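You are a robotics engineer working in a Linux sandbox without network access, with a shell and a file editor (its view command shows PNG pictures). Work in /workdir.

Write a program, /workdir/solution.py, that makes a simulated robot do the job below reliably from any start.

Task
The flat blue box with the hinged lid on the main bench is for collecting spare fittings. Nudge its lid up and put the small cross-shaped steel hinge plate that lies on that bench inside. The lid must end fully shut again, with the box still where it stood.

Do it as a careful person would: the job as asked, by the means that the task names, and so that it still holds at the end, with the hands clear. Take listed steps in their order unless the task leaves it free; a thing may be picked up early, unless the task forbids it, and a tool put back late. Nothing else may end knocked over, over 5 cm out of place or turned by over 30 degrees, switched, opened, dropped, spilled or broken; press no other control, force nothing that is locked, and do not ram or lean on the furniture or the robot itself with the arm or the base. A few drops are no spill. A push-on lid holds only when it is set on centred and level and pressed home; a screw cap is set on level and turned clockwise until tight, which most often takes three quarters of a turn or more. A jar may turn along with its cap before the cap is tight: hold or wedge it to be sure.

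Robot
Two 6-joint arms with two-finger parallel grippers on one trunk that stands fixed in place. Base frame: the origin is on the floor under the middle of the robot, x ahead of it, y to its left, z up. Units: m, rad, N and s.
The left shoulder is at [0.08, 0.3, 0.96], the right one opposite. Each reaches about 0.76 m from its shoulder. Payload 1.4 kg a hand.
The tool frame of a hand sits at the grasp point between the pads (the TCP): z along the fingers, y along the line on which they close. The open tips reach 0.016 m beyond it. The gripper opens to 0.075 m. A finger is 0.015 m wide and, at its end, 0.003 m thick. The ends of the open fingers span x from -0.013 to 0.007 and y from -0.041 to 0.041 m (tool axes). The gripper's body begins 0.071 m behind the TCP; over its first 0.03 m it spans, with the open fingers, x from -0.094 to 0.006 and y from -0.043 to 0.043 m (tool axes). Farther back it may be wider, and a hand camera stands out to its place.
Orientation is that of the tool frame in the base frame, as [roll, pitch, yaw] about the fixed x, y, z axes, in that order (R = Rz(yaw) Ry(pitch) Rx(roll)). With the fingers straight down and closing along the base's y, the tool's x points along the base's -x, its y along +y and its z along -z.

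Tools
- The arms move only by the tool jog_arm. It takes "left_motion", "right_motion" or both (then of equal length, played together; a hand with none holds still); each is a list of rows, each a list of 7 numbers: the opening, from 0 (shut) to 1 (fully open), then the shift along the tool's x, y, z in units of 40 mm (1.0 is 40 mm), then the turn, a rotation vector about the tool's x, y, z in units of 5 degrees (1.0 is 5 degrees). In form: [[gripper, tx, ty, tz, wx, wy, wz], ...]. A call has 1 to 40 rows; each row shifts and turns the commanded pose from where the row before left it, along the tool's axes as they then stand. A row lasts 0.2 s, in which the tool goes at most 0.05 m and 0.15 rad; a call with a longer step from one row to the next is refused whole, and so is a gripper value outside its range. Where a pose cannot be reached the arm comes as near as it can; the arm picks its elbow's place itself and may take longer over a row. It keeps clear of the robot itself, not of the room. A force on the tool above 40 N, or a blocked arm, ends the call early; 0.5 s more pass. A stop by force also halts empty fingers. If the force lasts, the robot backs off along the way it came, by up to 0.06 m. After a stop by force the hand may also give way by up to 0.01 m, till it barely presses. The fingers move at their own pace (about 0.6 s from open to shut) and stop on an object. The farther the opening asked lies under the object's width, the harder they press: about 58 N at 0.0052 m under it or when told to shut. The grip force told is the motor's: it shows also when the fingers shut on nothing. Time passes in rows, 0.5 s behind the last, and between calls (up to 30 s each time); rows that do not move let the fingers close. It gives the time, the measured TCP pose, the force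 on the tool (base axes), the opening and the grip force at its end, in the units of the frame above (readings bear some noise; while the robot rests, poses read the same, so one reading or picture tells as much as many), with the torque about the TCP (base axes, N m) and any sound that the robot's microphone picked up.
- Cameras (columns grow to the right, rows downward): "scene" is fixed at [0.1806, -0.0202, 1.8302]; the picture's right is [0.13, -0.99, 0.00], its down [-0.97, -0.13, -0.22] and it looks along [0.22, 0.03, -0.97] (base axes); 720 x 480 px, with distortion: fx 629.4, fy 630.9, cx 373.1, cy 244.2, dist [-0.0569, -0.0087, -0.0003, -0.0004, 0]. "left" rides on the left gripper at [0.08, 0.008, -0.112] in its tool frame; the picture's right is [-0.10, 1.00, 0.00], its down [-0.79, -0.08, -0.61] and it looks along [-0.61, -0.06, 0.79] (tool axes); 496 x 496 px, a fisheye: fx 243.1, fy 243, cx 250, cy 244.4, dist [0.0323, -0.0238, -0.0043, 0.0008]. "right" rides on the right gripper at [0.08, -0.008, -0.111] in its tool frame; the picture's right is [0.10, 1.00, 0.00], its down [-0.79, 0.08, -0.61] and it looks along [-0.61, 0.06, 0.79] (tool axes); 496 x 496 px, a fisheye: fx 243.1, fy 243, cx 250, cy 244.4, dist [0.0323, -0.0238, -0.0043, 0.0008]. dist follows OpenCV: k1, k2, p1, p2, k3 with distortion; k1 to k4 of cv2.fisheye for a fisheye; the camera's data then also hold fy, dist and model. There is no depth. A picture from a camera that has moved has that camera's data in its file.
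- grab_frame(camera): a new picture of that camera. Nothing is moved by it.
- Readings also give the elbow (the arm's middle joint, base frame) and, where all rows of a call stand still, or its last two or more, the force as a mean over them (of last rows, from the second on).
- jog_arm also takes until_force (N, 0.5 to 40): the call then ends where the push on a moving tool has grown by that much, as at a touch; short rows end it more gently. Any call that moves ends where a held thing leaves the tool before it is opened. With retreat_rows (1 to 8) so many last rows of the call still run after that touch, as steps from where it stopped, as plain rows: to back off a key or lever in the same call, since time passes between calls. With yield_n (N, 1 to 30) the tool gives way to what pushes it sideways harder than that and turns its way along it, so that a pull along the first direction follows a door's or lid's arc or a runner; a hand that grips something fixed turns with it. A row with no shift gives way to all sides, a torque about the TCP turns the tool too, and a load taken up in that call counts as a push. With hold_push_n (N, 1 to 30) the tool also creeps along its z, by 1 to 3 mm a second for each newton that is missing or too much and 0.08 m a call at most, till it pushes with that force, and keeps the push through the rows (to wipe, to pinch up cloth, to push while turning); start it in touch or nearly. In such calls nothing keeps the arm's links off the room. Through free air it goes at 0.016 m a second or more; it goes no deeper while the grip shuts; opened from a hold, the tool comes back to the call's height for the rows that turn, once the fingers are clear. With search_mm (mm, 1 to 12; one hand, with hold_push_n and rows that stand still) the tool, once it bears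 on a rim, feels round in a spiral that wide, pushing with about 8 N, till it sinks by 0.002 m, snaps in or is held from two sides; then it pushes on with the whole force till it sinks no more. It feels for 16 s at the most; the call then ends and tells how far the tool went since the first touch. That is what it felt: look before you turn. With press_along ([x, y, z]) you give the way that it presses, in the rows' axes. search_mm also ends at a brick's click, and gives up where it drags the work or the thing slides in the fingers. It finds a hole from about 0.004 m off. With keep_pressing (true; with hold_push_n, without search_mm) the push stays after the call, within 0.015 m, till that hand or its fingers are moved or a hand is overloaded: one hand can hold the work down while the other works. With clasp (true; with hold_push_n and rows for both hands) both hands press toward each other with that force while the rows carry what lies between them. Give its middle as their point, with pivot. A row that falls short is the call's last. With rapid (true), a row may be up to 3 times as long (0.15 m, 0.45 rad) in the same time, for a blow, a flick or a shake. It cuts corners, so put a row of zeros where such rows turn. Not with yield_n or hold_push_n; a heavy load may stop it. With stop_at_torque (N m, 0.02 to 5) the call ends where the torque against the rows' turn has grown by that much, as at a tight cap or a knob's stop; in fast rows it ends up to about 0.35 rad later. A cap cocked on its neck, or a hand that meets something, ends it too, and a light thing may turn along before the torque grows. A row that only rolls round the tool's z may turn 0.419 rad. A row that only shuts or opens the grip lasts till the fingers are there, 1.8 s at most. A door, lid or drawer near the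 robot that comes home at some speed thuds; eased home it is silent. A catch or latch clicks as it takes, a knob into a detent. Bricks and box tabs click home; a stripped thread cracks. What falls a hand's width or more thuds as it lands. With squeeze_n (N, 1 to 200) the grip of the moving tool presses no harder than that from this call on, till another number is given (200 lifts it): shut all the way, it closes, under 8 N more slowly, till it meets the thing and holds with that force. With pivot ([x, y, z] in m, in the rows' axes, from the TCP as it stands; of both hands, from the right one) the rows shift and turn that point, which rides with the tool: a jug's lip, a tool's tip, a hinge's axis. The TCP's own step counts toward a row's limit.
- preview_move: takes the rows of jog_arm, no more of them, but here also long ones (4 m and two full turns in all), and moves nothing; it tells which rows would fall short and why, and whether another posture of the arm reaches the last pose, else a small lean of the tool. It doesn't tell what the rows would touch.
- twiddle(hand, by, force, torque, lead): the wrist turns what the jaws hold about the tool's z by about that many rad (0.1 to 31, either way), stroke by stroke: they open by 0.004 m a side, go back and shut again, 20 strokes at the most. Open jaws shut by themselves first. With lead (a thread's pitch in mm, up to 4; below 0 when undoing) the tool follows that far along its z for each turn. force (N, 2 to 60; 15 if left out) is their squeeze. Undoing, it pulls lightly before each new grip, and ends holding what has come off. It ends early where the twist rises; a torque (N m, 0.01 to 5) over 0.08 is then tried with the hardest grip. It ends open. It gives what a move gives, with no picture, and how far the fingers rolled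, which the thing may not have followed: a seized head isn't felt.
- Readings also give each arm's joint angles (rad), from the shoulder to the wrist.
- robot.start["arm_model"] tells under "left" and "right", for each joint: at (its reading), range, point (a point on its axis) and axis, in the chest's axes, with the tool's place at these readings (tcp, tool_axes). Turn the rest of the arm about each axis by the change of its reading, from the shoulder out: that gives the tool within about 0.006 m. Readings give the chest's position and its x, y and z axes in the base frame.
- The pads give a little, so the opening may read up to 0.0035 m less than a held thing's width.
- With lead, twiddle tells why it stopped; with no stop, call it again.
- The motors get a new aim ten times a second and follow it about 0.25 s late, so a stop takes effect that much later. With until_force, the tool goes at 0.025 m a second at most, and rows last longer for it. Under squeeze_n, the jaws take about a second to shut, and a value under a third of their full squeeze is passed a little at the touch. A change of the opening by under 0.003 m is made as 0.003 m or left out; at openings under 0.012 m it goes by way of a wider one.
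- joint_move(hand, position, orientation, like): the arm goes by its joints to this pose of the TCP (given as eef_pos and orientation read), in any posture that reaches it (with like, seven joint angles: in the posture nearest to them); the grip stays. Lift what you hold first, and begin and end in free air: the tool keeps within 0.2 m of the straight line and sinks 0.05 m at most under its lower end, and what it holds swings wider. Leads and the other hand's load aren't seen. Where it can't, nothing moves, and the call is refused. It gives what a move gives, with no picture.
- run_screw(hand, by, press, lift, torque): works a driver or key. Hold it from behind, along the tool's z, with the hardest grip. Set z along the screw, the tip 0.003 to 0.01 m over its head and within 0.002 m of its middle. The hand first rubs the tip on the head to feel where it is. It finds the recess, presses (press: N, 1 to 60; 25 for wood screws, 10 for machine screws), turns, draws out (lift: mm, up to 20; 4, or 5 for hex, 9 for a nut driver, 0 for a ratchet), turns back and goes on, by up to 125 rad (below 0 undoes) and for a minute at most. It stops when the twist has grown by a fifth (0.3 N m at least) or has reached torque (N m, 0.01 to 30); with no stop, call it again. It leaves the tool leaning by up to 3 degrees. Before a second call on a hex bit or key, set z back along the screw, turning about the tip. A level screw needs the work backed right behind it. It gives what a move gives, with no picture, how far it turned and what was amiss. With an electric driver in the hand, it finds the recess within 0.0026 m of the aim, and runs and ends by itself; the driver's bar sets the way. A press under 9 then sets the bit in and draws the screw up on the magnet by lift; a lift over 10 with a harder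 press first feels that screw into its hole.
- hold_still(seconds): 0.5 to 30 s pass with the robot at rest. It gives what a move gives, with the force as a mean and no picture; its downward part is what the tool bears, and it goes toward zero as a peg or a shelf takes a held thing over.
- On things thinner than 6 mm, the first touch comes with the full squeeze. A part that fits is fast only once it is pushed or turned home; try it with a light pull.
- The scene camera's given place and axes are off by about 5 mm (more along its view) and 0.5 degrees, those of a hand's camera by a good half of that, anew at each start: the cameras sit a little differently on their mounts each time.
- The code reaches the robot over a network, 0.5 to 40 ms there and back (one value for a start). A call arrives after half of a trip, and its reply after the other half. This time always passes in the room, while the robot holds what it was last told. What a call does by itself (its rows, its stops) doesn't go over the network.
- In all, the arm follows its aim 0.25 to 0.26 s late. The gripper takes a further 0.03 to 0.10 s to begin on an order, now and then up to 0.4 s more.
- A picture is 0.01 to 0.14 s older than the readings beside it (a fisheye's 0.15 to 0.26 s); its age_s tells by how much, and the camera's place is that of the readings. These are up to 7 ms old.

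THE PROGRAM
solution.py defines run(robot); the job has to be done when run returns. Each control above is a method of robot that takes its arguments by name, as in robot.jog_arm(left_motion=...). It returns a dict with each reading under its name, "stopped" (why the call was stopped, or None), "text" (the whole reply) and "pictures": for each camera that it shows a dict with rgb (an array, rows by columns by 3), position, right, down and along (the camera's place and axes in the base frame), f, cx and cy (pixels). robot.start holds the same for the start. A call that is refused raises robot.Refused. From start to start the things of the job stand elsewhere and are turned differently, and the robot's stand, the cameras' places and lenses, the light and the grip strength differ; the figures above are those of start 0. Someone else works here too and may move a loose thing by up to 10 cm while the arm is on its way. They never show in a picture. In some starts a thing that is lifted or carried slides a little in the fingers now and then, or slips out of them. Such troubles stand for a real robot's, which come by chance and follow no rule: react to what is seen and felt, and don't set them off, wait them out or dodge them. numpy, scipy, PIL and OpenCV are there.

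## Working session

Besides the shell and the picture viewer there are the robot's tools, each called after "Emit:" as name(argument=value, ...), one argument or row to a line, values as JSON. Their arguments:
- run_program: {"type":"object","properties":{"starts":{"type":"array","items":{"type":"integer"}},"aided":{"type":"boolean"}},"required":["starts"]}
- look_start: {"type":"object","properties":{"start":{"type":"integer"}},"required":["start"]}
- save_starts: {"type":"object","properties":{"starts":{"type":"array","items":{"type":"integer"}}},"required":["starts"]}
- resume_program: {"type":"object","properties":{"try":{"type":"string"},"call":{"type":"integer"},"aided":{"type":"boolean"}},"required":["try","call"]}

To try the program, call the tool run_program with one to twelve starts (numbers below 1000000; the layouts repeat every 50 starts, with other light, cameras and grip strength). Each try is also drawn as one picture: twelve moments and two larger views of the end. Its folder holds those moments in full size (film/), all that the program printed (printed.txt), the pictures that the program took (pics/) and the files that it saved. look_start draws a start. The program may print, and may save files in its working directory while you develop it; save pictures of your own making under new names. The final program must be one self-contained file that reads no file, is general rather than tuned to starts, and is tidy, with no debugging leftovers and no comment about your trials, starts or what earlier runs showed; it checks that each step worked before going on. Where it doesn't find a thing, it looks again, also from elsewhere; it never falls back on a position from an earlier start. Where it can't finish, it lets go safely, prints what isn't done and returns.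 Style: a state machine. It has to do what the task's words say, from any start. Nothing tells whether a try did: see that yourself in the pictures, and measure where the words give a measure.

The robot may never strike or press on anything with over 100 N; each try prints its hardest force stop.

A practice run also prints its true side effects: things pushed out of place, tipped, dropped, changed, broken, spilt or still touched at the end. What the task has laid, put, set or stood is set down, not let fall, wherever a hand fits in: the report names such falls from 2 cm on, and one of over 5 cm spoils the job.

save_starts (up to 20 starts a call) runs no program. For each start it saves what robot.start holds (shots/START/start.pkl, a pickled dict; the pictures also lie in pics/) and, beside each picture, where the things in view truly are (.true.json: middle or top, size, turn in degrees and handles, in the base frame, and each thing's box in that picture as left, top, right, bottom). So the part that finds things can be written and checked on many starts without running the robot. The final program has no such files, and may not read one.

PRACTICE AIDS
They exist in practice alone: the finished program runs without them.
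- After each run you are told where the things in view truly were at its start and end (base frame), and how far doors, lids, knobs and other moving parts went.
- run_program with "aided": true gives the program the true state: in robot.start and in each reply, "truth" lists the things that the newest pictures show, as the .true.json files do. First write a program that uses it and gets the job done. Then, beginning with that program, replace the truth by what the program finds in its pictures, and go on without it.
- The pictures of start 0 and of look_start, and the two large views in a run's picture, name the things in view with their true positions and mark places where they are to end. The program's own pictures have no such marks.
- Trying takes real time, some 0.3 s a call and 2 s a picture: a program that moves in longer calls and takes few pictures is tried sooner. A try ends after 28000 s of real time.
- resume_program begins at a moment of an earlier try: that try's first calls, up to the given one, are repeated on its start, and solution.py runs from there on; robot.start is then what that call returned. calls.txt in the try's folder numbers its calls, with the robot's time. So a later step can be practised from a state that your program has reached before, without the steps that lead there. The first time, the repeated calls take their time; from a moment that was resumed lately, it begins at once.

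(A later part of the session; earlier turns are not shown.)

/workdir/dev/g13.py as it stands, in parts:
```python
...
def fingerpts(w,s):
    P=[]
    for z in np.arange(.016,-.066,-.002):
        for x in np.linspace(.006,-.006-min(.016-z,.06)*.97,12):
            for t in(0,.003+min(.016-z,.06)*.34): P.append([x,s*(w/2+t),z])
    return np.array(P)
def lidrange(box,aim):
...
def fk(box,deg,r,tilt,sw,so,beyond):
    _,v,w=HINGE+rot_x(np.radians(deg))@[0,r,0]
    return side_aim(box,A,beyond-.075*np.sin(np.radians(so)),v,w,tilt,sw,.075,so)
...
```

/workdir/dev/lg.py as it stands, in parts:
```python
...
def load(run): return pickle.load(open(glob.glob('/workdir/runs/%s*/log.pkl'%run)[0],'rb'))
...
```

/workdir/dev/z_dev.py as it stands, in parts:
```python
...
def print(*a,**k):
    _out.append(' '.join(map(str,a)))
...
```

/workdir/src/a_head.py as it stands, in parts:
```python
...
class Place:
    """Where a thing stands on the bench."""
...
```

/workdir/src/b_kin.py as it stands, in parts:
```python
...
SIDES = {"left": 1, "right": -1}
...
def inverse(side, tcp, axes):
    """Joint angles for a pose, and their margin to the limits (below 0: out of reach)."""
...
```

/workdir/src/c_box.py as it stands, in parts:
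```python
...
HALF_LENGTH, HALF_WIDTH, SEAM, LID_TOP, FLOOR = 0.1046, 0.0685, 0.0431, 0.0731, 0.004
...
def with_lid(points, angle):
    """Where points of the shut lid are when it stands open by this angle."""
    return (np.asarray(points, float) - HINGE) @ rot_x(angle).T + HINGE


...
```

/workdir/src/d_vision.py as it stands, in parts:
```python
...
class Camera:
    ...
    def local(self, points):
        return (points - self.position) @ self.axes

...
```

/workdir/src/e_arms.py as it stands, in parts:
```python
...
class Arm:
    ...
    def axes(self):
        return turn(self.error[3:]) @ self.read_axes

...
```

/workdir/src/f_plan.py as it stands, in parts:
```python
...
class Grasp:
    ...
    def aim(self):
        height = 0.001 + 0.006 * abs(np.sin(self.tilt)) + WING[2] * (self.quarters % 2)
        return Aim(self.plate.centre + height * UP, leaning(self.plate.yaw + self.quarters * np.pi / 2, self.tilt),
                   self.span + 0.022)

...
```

View /workdir/runs/066_start30/film.png

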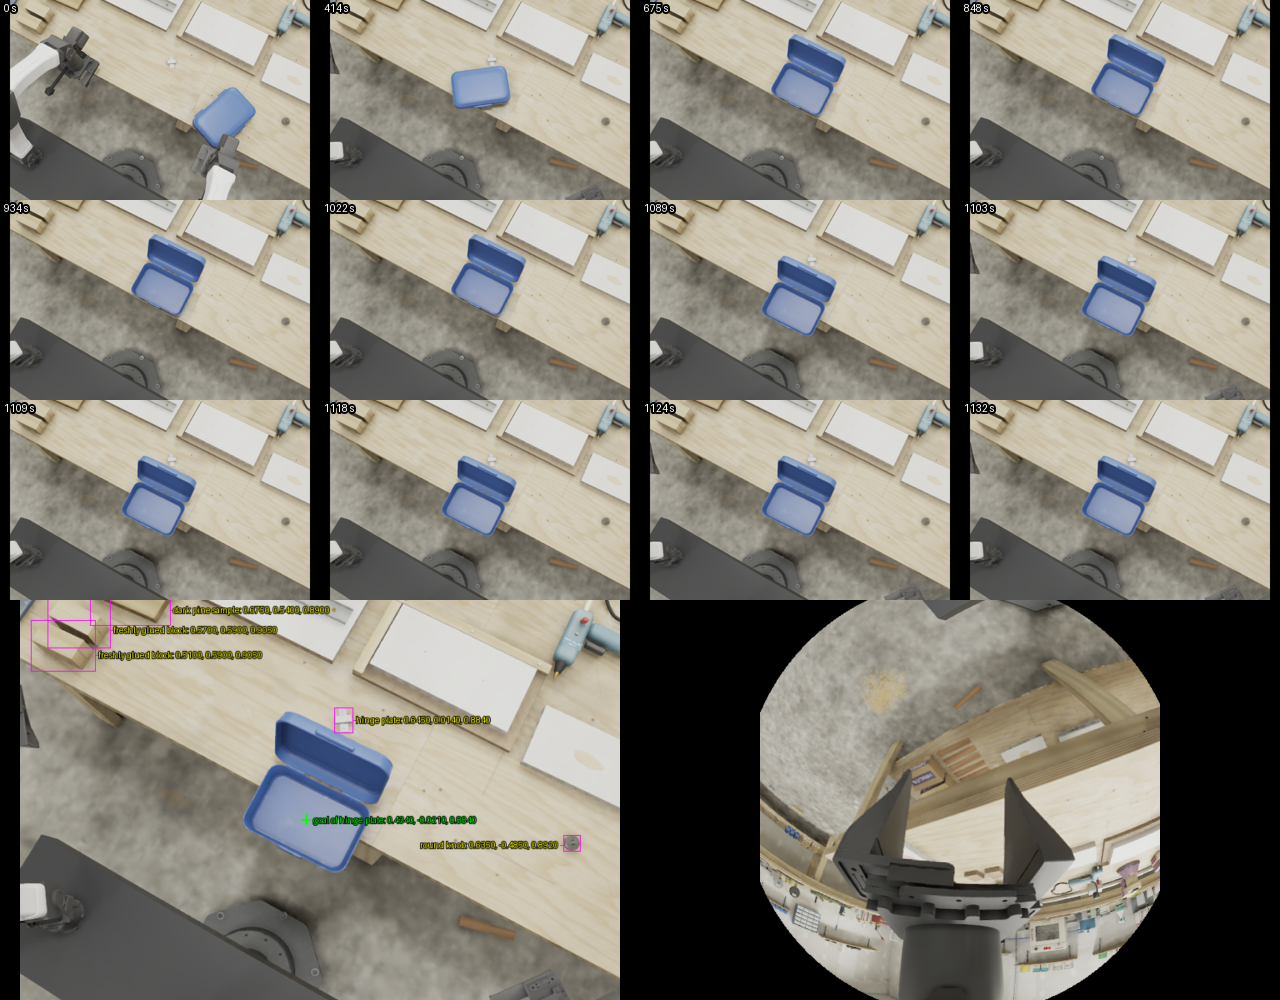

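```bash
cd /workdir; awk '/-> lower_lid/,/^lower_lid ->/' runs/066_start30/full.txt | cut -c1-150 | tail -48; awk '/^unlatch ->/,/^raise_lid ->/' runs/066_start30/full.txt | cut -c1-150 | tail -42
```

```text
see_box -> lower_lid seen (517 -14 91.4) lid 105 votes 725 #656 t1041  plate [0.645, 0.014, 0.884] t0
  sight 658 left [-7 8 3] [ 1.  -2.6 -1.1] m147/176+0
  sight 659 right [7 3 -14] [-2.1  3.3 -0.2] m124/159+0
  sight 662 left [-5 4 2] [-0.3 -2.8 -1.3] m184/235+0
  sight 663 right [7 6 -14] [-2.   2.9 -0.4] m197/247+0
     664 (517 -14 -268.9) 105.0 | [105 -84 123] p[-1 -11 3] w75 | [-107 -83 119] p[0 -5 1] w75
     665 (517 -14 -268.9) 105.0 | [104 -82 118] p[0 10 -2] w75 | [-104 -81 120] p[1 1 -0] w75
     666 (517 -14 -268.9) 105.0 | [104 -82 117] p[-0 5 -1] w75 | [-104 -81 120] p[1 1 -0] w75
     667 (517 -14 -268.9) 105.0 | [105 -79 116] p[0 7 -1] w75 | [-104 -81 120] p[1 3 -1] w75
     668 (517 -14 -268.9) 105.0 | [104 -79 118] p[1 9 0] w75 | [-105 -81 120] p[1 6 -2] w75
     669 (517 -14 -268.9) 105.0 | [104 -82 125] p[0 4 0] w75 | [-106 -80 118] p[1 12 -3] w75
     670 (517 -14 -268.9) 105.0 | [76 -78 131] p[0 8 -2] w75 | [-76 -78 121] p[0 5 -1] w75
     671 (517 -14 -268.9) 105.0 | [75 -81 131] p[-2 -3 -2] w75
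     672 (517 -14 -268.9) 105.0 | [76 -71 104] p[2 12 -1] w75 | [-76 -68 121] p[0 9 -2] w75
     673 (517 -14 -268.9) 105.0 | [75 -70 122] p[-1 11 -0] w75 | [-76 -69 121] p[-0 -1 1] w75
     674 (517 -14 -268.9) 105.0 | [77 -61 125] p[1 6 -1] w75 | [-76 -61 123] p[1 12 -1] w75
     675 (517 -14 -268.9) 105.0 | [76 -61 123] p[0 7 -2] w75
     676 (516 -14 -268.9) 100.9 | [79 -51 125] p[1 8 -2] w75 | [-78 -52 123] p[0 7 -1] w75
     677 (516 -14 -269.4) 99.6 | [78 -48 125] p[1 -0 -0] w75 | [-79 -49 125] p[-1 6 -0] w75
     678 (493 -13 -270.0) 105.0 | [80 -41 118] p[-0 11 -2] w75 | [-79 -37 117] p[-1 -6 2] w75
     679 (490 -14 -269.4) 105.0 | [81 -37 117] p[-0 7 -2] w75
     680 (478 -16 -268.3) 105.0 | [81 -27 113] p[-1 9 -1] w75 | [-79 -26 115] p[1 8 -1] w75
     681 (464 -18 -268.3) 105.0 | [82 -14 103] p[-0 10 -1] w75 | [-79 -15 106] p[-1 7 -1] w75
     682 (464 -18 -268.3) 105.0 | [81 -14 103] p[-1 4 -1] w75
     683 (455 -15 -268.9) 104.6 | [81 -8 102] p[0 6 -0] w75 | [-79 -6 100] p[-0 5 -1] w75
     684 (455 -16 -268.9) 104.4 | [82 -7 101] p[0 0 0] w75
     685 (446 -16 -268.9) 103.7 | [83 2 92] p[-0 7 -2] w75 | [-81 4 89] p[-0 5 0] w75
     686 (446 -16 -268.9) 103.4 | [-82 3 90] p[-2 -1 0] w75
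     687 (441 -18 -268.9) 103.6 | [84 7 83] p[1 5 -2] w75 | [-84 8 81] p[-1 4 -1] w75
     688 (441 -18 -268.9) 103.9 | [85 9 80] p[1 4 -1] w75
     689 (437 -19 -268.9) 103.4 | [87 14 70] p[-0 -2 -1] w75 | [-84 14 69] p[-0 5 0] w75
     690 (434 -21 -268.3) 105.0 | [89 18 62] p[1 2 -1] w75 | [-89 16 63] p[-0 3 -0] w75
     691 (434 -21 -268.3) 105.0 | [90 19 61] p[0 -4 0] w75
     692 (434 -21 -268.3) 105.0 | [96 17 56] p[0 -4 -1] w75 | [-95 18 61] p[-0 3 -2] w75
     693 (434 -21 -268.3) 105.0 | [-96 19 57] p[-2 -8 0] w75
     694 (434 -21 -268.3) 105.0 | [101 15 54] p[0 -0 -1] w75 | [-101 16 50] p[-1 -0 -2] w75
     695 (434 -21 -268.3) 105.0 | [102 17 49] p[0 0 -1] w75
     696 (434 -21 -268.3) 105.0 | [109 16 48] p[1 -0 -2] w75 | [-110 16 47] p[1 1 -1] w75
lower_lid -> see_box #698 t1079 true (434 -21 -268.3) lid 105.0 tilt 0
  sight 357 right [12 -5 -16] [-2.8  2.5 -0.2] m145/174+18
  gap 5.8 2.6
  sight 359 left [-5 3 4] [ 0.5 -3.4 -0.6] m145/126+20
  sight 360 right [9 7 -13] [-2.3  3.3 -0.3] m163/147+20
  sight 363 left [-7 2 5] [ 0.6 -3.2 -0.8] m174/163+13
  sight 364 right [9 5 -12] [-2.6  2.6 -0.9] m167/156+18
     365 (513 -13 -268.3) 2.6 | [109 15 55] p[-2 1 -1] w75 | [-109 15 55] p[1 3 -0] w75
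     366 (513 -13 -268.3) 2.6 | [109 14 54] p[-1 3 -0] w75 | [-109 15 52] p[1 1 -2] w75
     367 (513 -13 -268.3) 2.6 | [108 18 50] p[0 -5 -0] w75 | [-108 17 50] p[1 4 -0] w75
     368 (513 -13 -268.3) 2.6 | [108 18 50] p[-1 -2 1] w75 | [-108 17 49] p[0 0 1] w75
     369 (513 -13 -268.3) 2.6 | [108 16 51] p[-1 0 1] w75 | [-109 16 52] p[-1 -2 1] w75
     370 (513 -13 -268.3) 2.6 | [109 16 51] p[0 -0 2] w75
     371 (513 -13 -268.9) 2.5 | [103 16 55] p[-2 8 1] w75 | [-105 17 54] p[4 6 1] w75
     372 (513 -13 -268.9) 2.4 | [102 17 56] p[-6 -1 1] w75 | [-103 17 54] p[6 4 -0] w75
     373 (513 -13 -268.9) 2.2 | [101 16 58] p[-8 1 1] w75 | [-102 16 55] p[9 3 -0] w75
     374 (513 -13 -268.9) 2.2 | [101 16 58] p[-8 1 -1] w75 | [-102 15 52] p[11 4 -3] w75
     375 (513 -13 -268.9) 2.2 | [101 14 57] p[-7 -1 -4] w75 | [-103 15 49] p[9 2 -4] w75
     376 (513 -14 -268.3) 2.9 | [102 16 52] p[-8 -0 -4] w75 | [-101 16 46] p[9 1 -5] w75
     377 (513 -13 -268.9) 3.0 | [101 18 46] p[-8 -1 -4] w75 | [-100 17 45] p[9 -4 -5] w75
     378 (514 -13 -268.9) 3.2 | [100 16 46] p[-10 0 -6] w75 | [-100 17 45] p[9 -2 -7] w75
     379 (514 -13 -268.9) 3.1 | [100 16 46] p[-11 -2 -7] w75 | [-100 17 45] p[10 -2 -7] w75
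     380 (513 -13 -268.9) 4.7 | [101 17 49] p[-2 -1 4] w75 | [-102 18 49] p[1 -5 2] w75
     381 (514 -13 -268.9) 9.3 | [100 15 55] p[-1 -2 2] w75 | [-97 17 54] p[1 -0 4] w75
     382 (514 -14 -268.3) 12.7 | [96 15 60] p[-1 -0 4] w75 | [-96 15 58] p[1 -0 2] w75
     383 (515 -13 -268.3) 15.6 | [94 14 63] p[-1 0 3] w75 | [-94 13 62] p[3 -1 3] w75
     384 (515 -9 -269.4) 17.2 | [-89 14 65] p[2 6 2] w75
     385 (516 -14 -268.9) 22.4 | [85 12 71] p[-1 -1 3] w75 | [-86 14 68] p[1 -2 3] w75
     386 (516 -15 -268.9) 29.4 | [83 9 82] p[-2 -5 2] w75 | [-83 10 82] p[-0 -1 3] w75
     387 (516 -15 -268.9) 29.5 | [-83 8 82] p[1 1 2] w75
     388 (516 -15 -268.3) 38.5 | [82 2 97] p[0 5 2] w75 | [-83 1 97] p[0 -5 1] w75
     389 (516 -15 -268.3) 38.3 | [83 0 95] p[-1 -5 1] w75 | [-84 1 95] p[1 5 -2] w75
     390 (516 -15 -268.3) 44.0 | [83 -6 103] p[-0 -6 1] w75 | [-83 -6 100] p[0 -6 -0] w75
     391 (517 -15 -268.9) 42.1 | [83 -7 97] p[-1 -7 1] w75
     392 (517 -15 -268.9) 48.8 | [82 -17 105] p[-1 -7 1] w75 | [-83 -15 107] p[-0 -6 3] w75
     393 (517 -15 -268.9) 55.5 | [80 -27 112] p[-1 -5 0] w75 | [-81 -25 113] p[0 -6 1] w75
     394 (517 -15 -268.9) 62.5 | [79 -38 116] p[-1 -8 0] w75 | [-81 -36 119] p[-0 -7 1] w75
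     395 (517 -15 -268.9) 62.5 | [-78 -38 118] p[0 -3 0] w75
     396 (517 -15 -268.9) 71.6 | [78 -49 120] p[-2 -9 2] w75 | [-77 -48 120] p[1 -3 2] w75
     397 (517 -14 -268.9) 99.7 | [77 -58 123] p[-2 -11 4] w75 | [-74 -59 122] p[1 3 -1] w75
     398 (517 -14 -268.9) 105.0 | [76 -69 122] p[-0 -1 1] w75 | [-74 -70 122] p[1 -10 2] w75
     399 (517 -14 -268.9) 105.0 | [75 -81 122] p[-1 -13 2] w75 | [-73 -81 121] p[0 -10 1] w75
raise_lid -> see_box #401 t581 true (517 -14 -268.9) lid 105.0 tilt 0 plate [0.645, 0.014, 0.884] t0
```

```bash
cd /workdir; python3 dev/lg.py 066_start2 462 478 | cut -c1-125; python3 - <<'E'
import sys;sys.path.insert(0,'/workdir/dev')
from lg import *
for run,idx in(('066_start2',(471,472,473,474,490,491)),('066_start9',(74,75,76,333,334)),('066_start30',(39,40))):
    L=load(run)
    for i in idx:
        n,k,o=L[i]
        for h in SIDES:
            if h+'_motion' in k: print(run,i,h,np.delete(o[h+'_joint angles'],2),np.round(k[h+'_motion'][0],2),len(k[h+'_motion']),o[h+'_ft_force'])
print(L[40][2]['text'][:900])
E
```

```text
462 jog_ |*[ 305  472  123] t17 F[ -5  -3  -4] |*[ 305 -470  119] t16 F[ -2   2  -1] 22 None None [ 631   97    4] 
463 grab scene
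464 jog_ |*[ 608   20  122] t52 F[  1  -1   0] |*[ 563 -145  124] t31 F[ 12   4   6] 22 (590 -59 -76.1) -0.0 [ 631   97    4]
465 grab left
466 grab right
467 jog_ |*[ 611   20   99] t52 F[ -2   2  -1] |*[ 563 -145   88] t30 F[-12  -4  -4] 3 (590 -59 -76.1) -0.0 [ 631   97    4] 
468 jog_ |*[ 612   20   97] t52 F[  3  -1   0] |*[ 566 -144   94] t31 F[ 12   3   6] 1 (590 -59 -76.1) -0.0 [ 631   97    4] 
469 jog_ |*[ 613   20   89] t51 F[ 11  -6   3] |*[ 566 -144   87] t30 F[  3  -0  -1] 1 (590 -59 -76.1) -0.0 [ 631   97    4] 
470 jog_ |*[ 614   20   93] t52 F[  7  -3   2] | [ 566 -144   87] t30 F[  0   0  -1] 1 (590 -59 -76.1) -0.0 [ 631   97    4] 
471 jog_ |*[ 613   21   90] t51 F[ -7   4  -2] | [ 566 -144   87] t30 F[  1   0  -0] 1 (590 -59 -76.1) -0.0 [ 631   97    4] 
472 jog_ |*[ 622   16   79] t54 F[ -4   2 -12] |*[ 563 -145   73] t29 F[ -2  -1 -17] 5 (590 -59 -76.1) -0.0 [ 631   97    4] 
473 jog_ |*[ 622   14   89] t57 F[ -0   0  -0] |*[ 567 -141   78] t33 F[ -1  -0  -1] 2 (590 -59 -76.1) -0.0 [ 631   97    4] 
474 jog_ |*[ 631   11   88] t55 F[  0  -1  -0] |*[ 566 -142   77] t31 F[ -0  -0   0] 4 (590 -59 -75.5) -0.0 [ 631   97    4] 
475 jog_ |*[ 629   13   83] t51 F[ 11  -6   2] |*[ 564 -144   76] t29 F[  2   1   1] 4 (590 -59 -75.5) -0.0 [ 631   97    4] 
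476 jog_ |*[ 628   15  111] t50 F[ 14  -7   5] |*[ 564 -143  107] t29 F[ 11   3   5] 3 (590 -59 -75.5) -0.0 [ 631   97    4] 
477 jog_ |*[ 631   12  115] t51 F[ -6   3  -2] | [ 564 -143  108] t29 F[  7   3   2] 1 (590 -59 -75.5) -0.0 [ 631   97    4] 
066_start2 471 left [ 0.468  0.724  1.061  0.459  1.573 -0.002] [ 0.    0.07  0.    0.01 -0.    0.02 -0.01] 1 [7.3, -3.8, 2.3]
066_start2 472 left [ 0.468  0.728  1.136  0.332  1.566 -0.005] [ 0.    0.52 -0.    0.19  0.    0.62 -0.  ] 5 [4.0, -2.2, 11.6]
066_start2 472 right [ 0.297  0.712  0.942  0.984  1.553 -0.045] [ 0.    0.27  0.01  0.24 -0.02  0.42  0.01] 5 [2.4, 1.2, 16.9]
066_start2 473 left [ 0.469  0.689  1.192  0.265  1.567 -0.005] [ 0.    0.07 -0.04 -0.07 -0.01 -0.01  0.01] 2 [0.2, -0.4, 0.0]
066_start2 473 right [ 0.302  0.648  1.058  0.869  1.555 -0.044] [ 0.    0.15  0.07 -0.07  0.01 -0.01 -0.01] 2 [0.8, 0.0, 0.8]
066_start2 474 left [ 0.468  0.757  1.063  0.354  1.571 -0.002] [ 0.    0.95  0.    0.11 -0.02  1.41 -0.02] 4 [-0.3, 0.8, 0.4]
066_start2 474 right [ 0.3    0.679  0.998  0.922  1.557 -0.042] [ 0.    0.52  0.03  0.28 -0.04  0.89  0.02] 4 [0.2, 0.2, -0.2]
066_start2 490 left [ 0.475  0.696  1.178  0.33   1.562 -0.012] [ 0. -0. -0.  0. -0.  0.  0.] 1 [0.0, -0.4, 9.6]
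066_start2 490 right [ 0.314  0.572  1.203  0.777  1.592 -0.019] [ 0.    0.14  0.07 -0.07  0.01 -0.01 -0.01] 1 [6.9, -0.2, 8.8]
066_start2 491 left [ 0.473  0.693  1.175  0.305  1.562 -0.012] [ 0. -0. -0.  0. -0.  0.  0.] 1 [0.0, 0.6, 0.6]
066_start2 491 right [ 0.319  0.543  1.241  0.738  1.6   -0.016] [ 0.    0.12  0.06 -0.06  0.01 -0.01 -0.  ] 1 [-0.1, -1.1, -0.2]
066_start9 74 left [ 0.403  0.901  0.752  0.635  1.55  -0.04 ] [ 0.    0.09  0.    0.06 -0.    0.09 -0.04] 1 [5.7, -1.7, 1.5]
066_start9 75 left [ 0.401  0.897  0.81   0.527  1.548 -0.04 ] [ 0.    0.5  -0.01  0.22  0.02  0.6  -0.01] 5 [1.1, 0.0, 0.6]
066_start9 75 right [ 0.349  0.73   0.895  0.979  1.504 -0.11 ] [ 0.    0.28  0.01  0.24 -0.04  0.43  0.03] 5 [0.1, -0.4, 0.2]
066_start9 76 left [ 0.401  0.963  0.686  0.579  1.548 -0.04 ] [ 0.    0.82 -0.04  0.18  0.04  1.17 -0.03] 4 [1.4, -1.1, 0.9]
066_start9 76 right [ 0.349  0.703  0.949  0.927  1.504 -0.11 ] [ 0.    0.38  0.01  0.25 -0.04  0.6   0.04] 4 [1.1, 0.3, 2.2]
066_start9 333 left [ 0.461  0.766  0.918  0.794  1.557 -0.03 ] [0.   0.46 0.02 0.32 0.02 0.61 0.  ] 5 [2.5, -0.5, 13.6]
066_start9 333 right [ 0.281  0.593  1.344  0.276  1.522 -0.051] [ 0.    0.5   0.01  0.17 -0.02  0.6   0.03] 5 [3.5, 0.9, 10.6]
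066_start9 334 left [ 0.461  0.75   0.944  0.75   1.557 -0.028] [ 0.    0.04  0.   -0.03  0.   -0.   -0.  ] 2 [0.3, -0.5, -0.4]
066_start9 334 right [ 0.286  0.649  1.251  0.262  1.522 -0.047] [ 0.   -0.13  0.05  0.14  0.01  0.01 -0.01] 2 [-0.3, -0.4, 1.3]
066_start30 39 left [ 0.396  0.967  1.021  0.333  1.054 -1.339] [ 0.    0.19 -0.34  0.15  0.34  0.13 -0.24] 5 [-2.7, 1.5, 10.7]
066_start30 40 left [ 0.365  0.862  1.241  0.157  0.998 -1.393] [ 0.    0.09 -0.12 -0.18 -0.02 -0.02 -0.01] 4 [0.7, -0.4, 0.2]
time_s: 57.8
left_eef_pos: [0.6389, 0.0218, 0.9021]
left_orientation: [2.223, 0.496, 0.861]
left_ft_force: [0.7, -0.4, 0.2]
left_wrist_torque: [-0.08, -0.11, -0.03]
left_gripper_width: 0.0
left_grasp_force: 41.6
left_joint angles: [0.365, 0.862, 0.0, 1.241, 0.157, 0.998, -1.393]
left_elbow: [0.2662, 0.221, 1.1321]
right_eef_pos: [0.2869, -0.4725, 1.0122]
right_orientation: [3.138, 0.239, 2.497]
right_ft_force: [0.2, 0.2, -0.5]
right_wrist_torque: [-0.01, 0.01, -0.02]
right_gripper_width: 0.075
right_grasp_force: 0.2
right_joint angles: [-0.651, 0.003, 0.0, 1.679, 1.22, 1.566, -0.007]
right_elbow: [0.0772, -0.313, 1.2241]
left joints allow a turn about the tool's z of: [0.524, -3.491]
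chest position: [0.0, -0.0, 0.9601]
chest axes: [[1.0, 0.0, 0.0], [0.0, 1.0, 0.0], [0.0, 0.0, 1.0]]
stops so far: 1
stopped in row 4 (left hand): the arm was blocked; the commanded pose is now the measured o
```

```bash
cd /workdir; cat dev/g13.py; cat dev/dry2.py | head -70; grep -n "" runs/066_start30/calls.txt | sed -n '400,404p'
```

```text
import os
exec(''.join(open(f'/workdir/src/{f}').read() for f in sorted(os.listdir('/workdir/src')) if f.endswith('.py')))
np.set_printoptions(precision=2,suppress=True,linewidth=200)
class A: side=-1
def fingerpts(w,s):
    P=[]
    for z in np.arange(.016,-.066,-.002):
        for x in np.linspace(.006,-.006-min(.016-z,.06)*.97,12):
            for t in(0,.003+min(.016-z,.06)*.34): P.append([x,s*(w/2+t),z])
    return np.array(P)
def lidrange(box,aim):
    s=np.sign(aim.contact[1]);lo,hi=[box.local(fingerpts(aim.width,k)@aim.axes.T+aim.tcp) for k in(s,-s)]
    def inside(P,a):
        Q=with_lid(P,-a);top=LID_TOP-np.interp(HALF_LENGTH-abs(Q[:,0]),[0,.0028,.01,.038],[.012,.004,.0015,0])
        m=(abs(Q[:,0])<HALF_LENGTH)&(abs(Q[:,1])<HALF_WIDTH)&(Q[:,2]>SEAM)&(Q[:,2]<top)
        m&=np.hypot(np.maximum(abs(Q[:,0])-.081,0),np.maximum(abs(Q[:,1])-.045,0))<.0237
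        cav=(abs(Q[:,0])<HALF_LENGTH-.004)&(abs(Q[:,1])<HALF_WIDTH-.004)&(Q[:,2]<LID_TOP-.005)
        return (m&~cav).any()
    G=np.arange(0,150,1.);l=[a for a in G if inside(lo,np.radians(a))];h=[a for a in G if inside(hi,np.radians(a))]
    return (max(l) if l else -1,min(h) if h else -1)
def fk(box,deg,r,tilt,sw,so,beyond):
    _,v,w=HINGE+rot_x(np.radians(deg))@[0,r,0]
    return side_aim(box,A,beyond-.075*np.sin(np.radians(so)),v,w,tilt,sw,.075,so)
if __name__=='__main__':
  box=Place(.545,0,np.pi/2)
  for r in(.06,.075):
    for tilt in(50,65,75):
      for sw in(10,22,33):
        o=[]
        for so in(0,10,20):
            a=fk(box,94,r,tilt,sw,so,-.018);q,m=inverse(-1,a.tcp,a.axes)
            b=fk(box,94,r,tilt,sw,so,.03);q2,m2=inverse(-1,b.tcp,b.axes)
            o.append('so%d m%.2f/%.2f q2 %.2f low%.0f %s'%(so,m,m2,q[2],((hand_points(.075)@a.axes.T+a.tcp)[:,2].min()-BENCH)*1e3,'%.0f-%.0f'%lidrange(box,a)))
        print(r,tilt,sw,' | '.join(o))
"""kinematic dry run with a perfect world: python dev/dry2.py START..."""
import sys,pickle,json,numpy as np,os,time
from scipy.spatial.transform import Rotation as Rot
g={}
exec(''.join(open(f'/workdir/src/{f}').read() for f in sorted(os.listdir('/workdir/src')) if f.endswith('.py')),g);globals().update(g)
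def truebox(things):
    B=[x for x in things if x['name']=='lunch box' and 'centre' in x][0];L=[x for x in things if x['name']=='lunch box lid'][0]
    d=np.array(L['handles'][0])-L['pivot'];return Place(*B['centre'][:2],np.arctan2(d[1],d[0])-np.pi/2)
class Fake:
    class Refused(Exception): pass
    def __init__(s,n):
        s.start=pickle.load(open(f'/workdir/shots/{n}/start.pkl','rb'));s.T=json.load(open(f'/workdir/shots/{n}/pics/000_scene.true.json'))['things']
        s.o=dict(s.start);s.P={h:(np.array(s.o[h+'_eef_pos']),Rot.from_euler('xyz',s.o[h+'_orientation']).as_matrix()) for h in SIDES};s.k=0;s.worst=9;s.gap=9;s.rows=0;s.low=9
        s.q={h:np.delete(s.o[h+'_joint angles'],2) for h in SIDES}
    def jog_arm(s,**k):
        s.k+=1;o=dict(s.o);n=max(len(k.get(h+'_motion',[])) for h in SIDES);assert n<=40;s.rows+=n
        for i in range(n):
            for h,sd in SIDES.items():
                rows=k.get(h+'_motion')
                if not rows: continue
                assert len(rows)==n;r=rows[i];p,R=s.P[h]
                assert np.linalg.norm(r[1:4])*.04<=.0501 and np.linalg.norm(r[4:])*np.radians(5)<=.1501 and 0<=r[0]<=1,r
                p=p+R@np.array(r[1:4])*.04;R=R@Rot.from_rotvec(np.array(r[4:])*np.radians(5)).as_matrix();s.q[h],m=inverse(sd,p,R);s.worst=min(s.worst,m)
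                s.P[h]=(p,R);o[h+'_gripper_width']=r[0]*.075
            s.gap=min(s.gap,clearance(*[arm_balls(sd,s.q[h],o[h+'_gripper_width']) for h,sd in SIDES.items()]))
        for arm in s.job.rig.arms:
            h=arm.name;q=arm.joints(arm.aim);p,R,_=forward(arm.side,q)
            o[h+'_eef_pos']=list(p);o[h+'_orientation']=list(Rot.from_matrix(R).as_euler('xyz'));o[h+'_joint angles']=list(np.insert(q,2,0))
        o['time_s']+=.5+.2*n;o['stopped']=None;o['text']='';s.o=o;return o
    def grab_frame(s,camera): return {'pictures':s.start['pictures'],'text':'','stopped':None}
def see_box(s,expected=None):
    s.park();s.room.box=expected or truebox(s.rig.robot.T);return s.rig.scene_camera()
Job.see_box=see_box;Job.sight=lambda *a,**k:None
if __name__=='__main__':
  _sl=Job.slide;N=[0]
  def slide(s,end): N[0]+=1;_sl(s,end)
  Job.slide=slide
  for n in map(int,sys.argv[1:]) if len(sys.argv)>1 else range(50):
    f=Fake(n);j=f.job=Job(f);st='survey';N[0]=0;t=time.time()
    try:
        while st: st=getattr(j,st)()
    except Trouble as e: print(n,'TROUBLE',st,e)
    print(n,'slides',N[0],'calls',f.k,'t %.0f margin %.3f armgap %.3f cpu %.1f'%(f.o['time_s'],f.worst,f.gap,time.time()-t))
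400:400 579.6 s jog_arm
401:401 580.9 s jog_arm
402:402 585.3 s jog_arm
403:403 585.4 s grab_frame
404:404 588.0 s jog_arm
```

```bash
cd /workdir; cat > dev/g15.py <<'E'
from g13 import *
def contact(box,aim):
    "first lid angle at which the upper finger touches, and where (lid axes), how far from the tip"
    s=-np.sign(aim.contact[1]);F=fingerpts(aim.width,s);P=box.local(F@aim.axes.T+aim.tcp)
    for a in np.arange(40,150,.5):
        Q=with_lid(P,-np.radians(a));top=LID_TOP-np.interp(HALF_LENGTH-abs(Q[:,0]),[0,.0028,.01,.038],[.012,.004,.0015,0])
        m=(abs(Q[:,0])<HALF_LENGTH)&(abs(Q[:,1])<HALF_WIDTH)&(Q[:,2]>SEAM)&(Q[:,2]<top)
        m&=np.hypot(np.maximum(abs(Q[:,0])-.081,0),np.maximum(abs(Q[:,1])-.045,0))<.0237
        if m.any(): return 'a%.0f u%.0f r%.0f tool %s'%(a,Q[m][0,0]*1e3,(Q[m][0,1]+.071)*1e3,(F[m][0]*1e3).round())
for X in(.49,.52):
  box=Place(X,0,np.pi/2)
  for name,path in(('old',[(d,np.interp(d,[15,90],[.088,.078])) for d in(97,81,73,65,57,49,41)]),('new',[(100,.049),(85,.048),(72,.0506),(60,.061),(52,.075),(47,.087),(41,.088)])):
    for d,r in path:
        tilt,sw,so=(np.interp(d,[15,90],e) for e in([50,44],[35,np.interp(box.x,[.5,.55],[22,33])],[0,9]))
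        a=fk(box,d,r,tilt,sw,so,-.018);q,m=inverse(-1,a.tcp,a.axes)
        print(X,name,d,'m%.2f'%m,'%.0f-%.0f'%lidrange(box,a),contact(box,a))
E
cd dev; python3 g15.py
```

```text
0.49 old 97 m0.14 98-112 a112 u-96 r134 tool [ 6. 38.  2.]
0.49 old 81 m0.16 81-101 a101 u-100 r129 tool [ 6. 38. -4.]
0.49 old 73 m0.18 73-96 a96 u-102 r126 tool [ 6. 38. -6.]
0.49 old 65 m0.20 65-91 a90 u-98 r118 tool [ 6. 38.  0.]
0.49 old 57 m0.23 58-85 a85 u-95 r110 tool [ 6. 38.  4.]
0.49 old 49 m0.25 51-79 a79 u-95 r104 tool [ 6. 38.  4.]
0.49 old 41 m0.28 45-73 a73 u-93 r97 tool [ 6. 38.  6.]
0.49 new 100 m0.14 103-115 a115 u-101 r112 tool [ 6. 38. -6.]
0.49 new 85 m0.15 86-109 a108 u-101 r105 tool [ 6. 38. -6.]
0.49 new 72 m0.19 72-102 a102 u-102 r101 tool [ 6. 38. -6.]
0.49 new 60 m0.22 61-93 a92 u-99 r100 tool [ 6. 38. -2.]
0.49 new 52 m0.24 54-84 a84 u-96 r102 tool [ 6. 38.  2.]
0.49 new 47 m0.26 50-77 a77 u-92 r103 tool [ 6. 38.  8.]
0.49 new 41 m0.28 45-72 a72 u-92 r98 tool [ 6. 38.  8.]
0.52 old 97 m0.15 98-111 a110 u-93 r136 tool [ 6. 38.  6.]
0.52 old 81 m0.17 82-100 a100 u-99 r130 tool [ 6. 38. -2.]
0.52 old 73 m0.19 73-95 a94 u-99 r126 tool [ 6. 38. -2.]
0.52 old 65 m0.22 65-89 a89 u-102 r124 tool [ 6. 38. -6.]
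0.52 old 57 m0.24 57-84 a84 u-98 r115 tool [ 6. 38.  0.]
0.52 old 49 m0.26 51-79 a78 u-95 r106 tool [ 6. 38.  4.]
0.52 old 41 m0.29 45-73 a72 u-93 r98 tool [ 6. 38.  6.]
0.52 new 100 m0.15 103-113 a112 u-101 r114 tool [ 6. 38. -6.]
0.52 new 85 m0.16 86-107 a106 u-100 r106 tool [ 6. 38. -4.]
0.52 new 72 m0.20 73-100 a100 u-100 r102 tool [ 6. 38. -4.]
0.52 new 60 m0.23 60-91 a91 u-100 r103 tool [ 6. 38. -4.]
0.52 new 52 m0.25 54-83 a82 u-99 r106 tool [ 6. 38. -2.]
0.52 new 47 m0.27 49-77 a76 u-92 r105 tool [ 6. 38.  8.]
0.52 new 41 m0.29 44-72 a72 u-93 r101 tool [ 6. 38.  6.]
```

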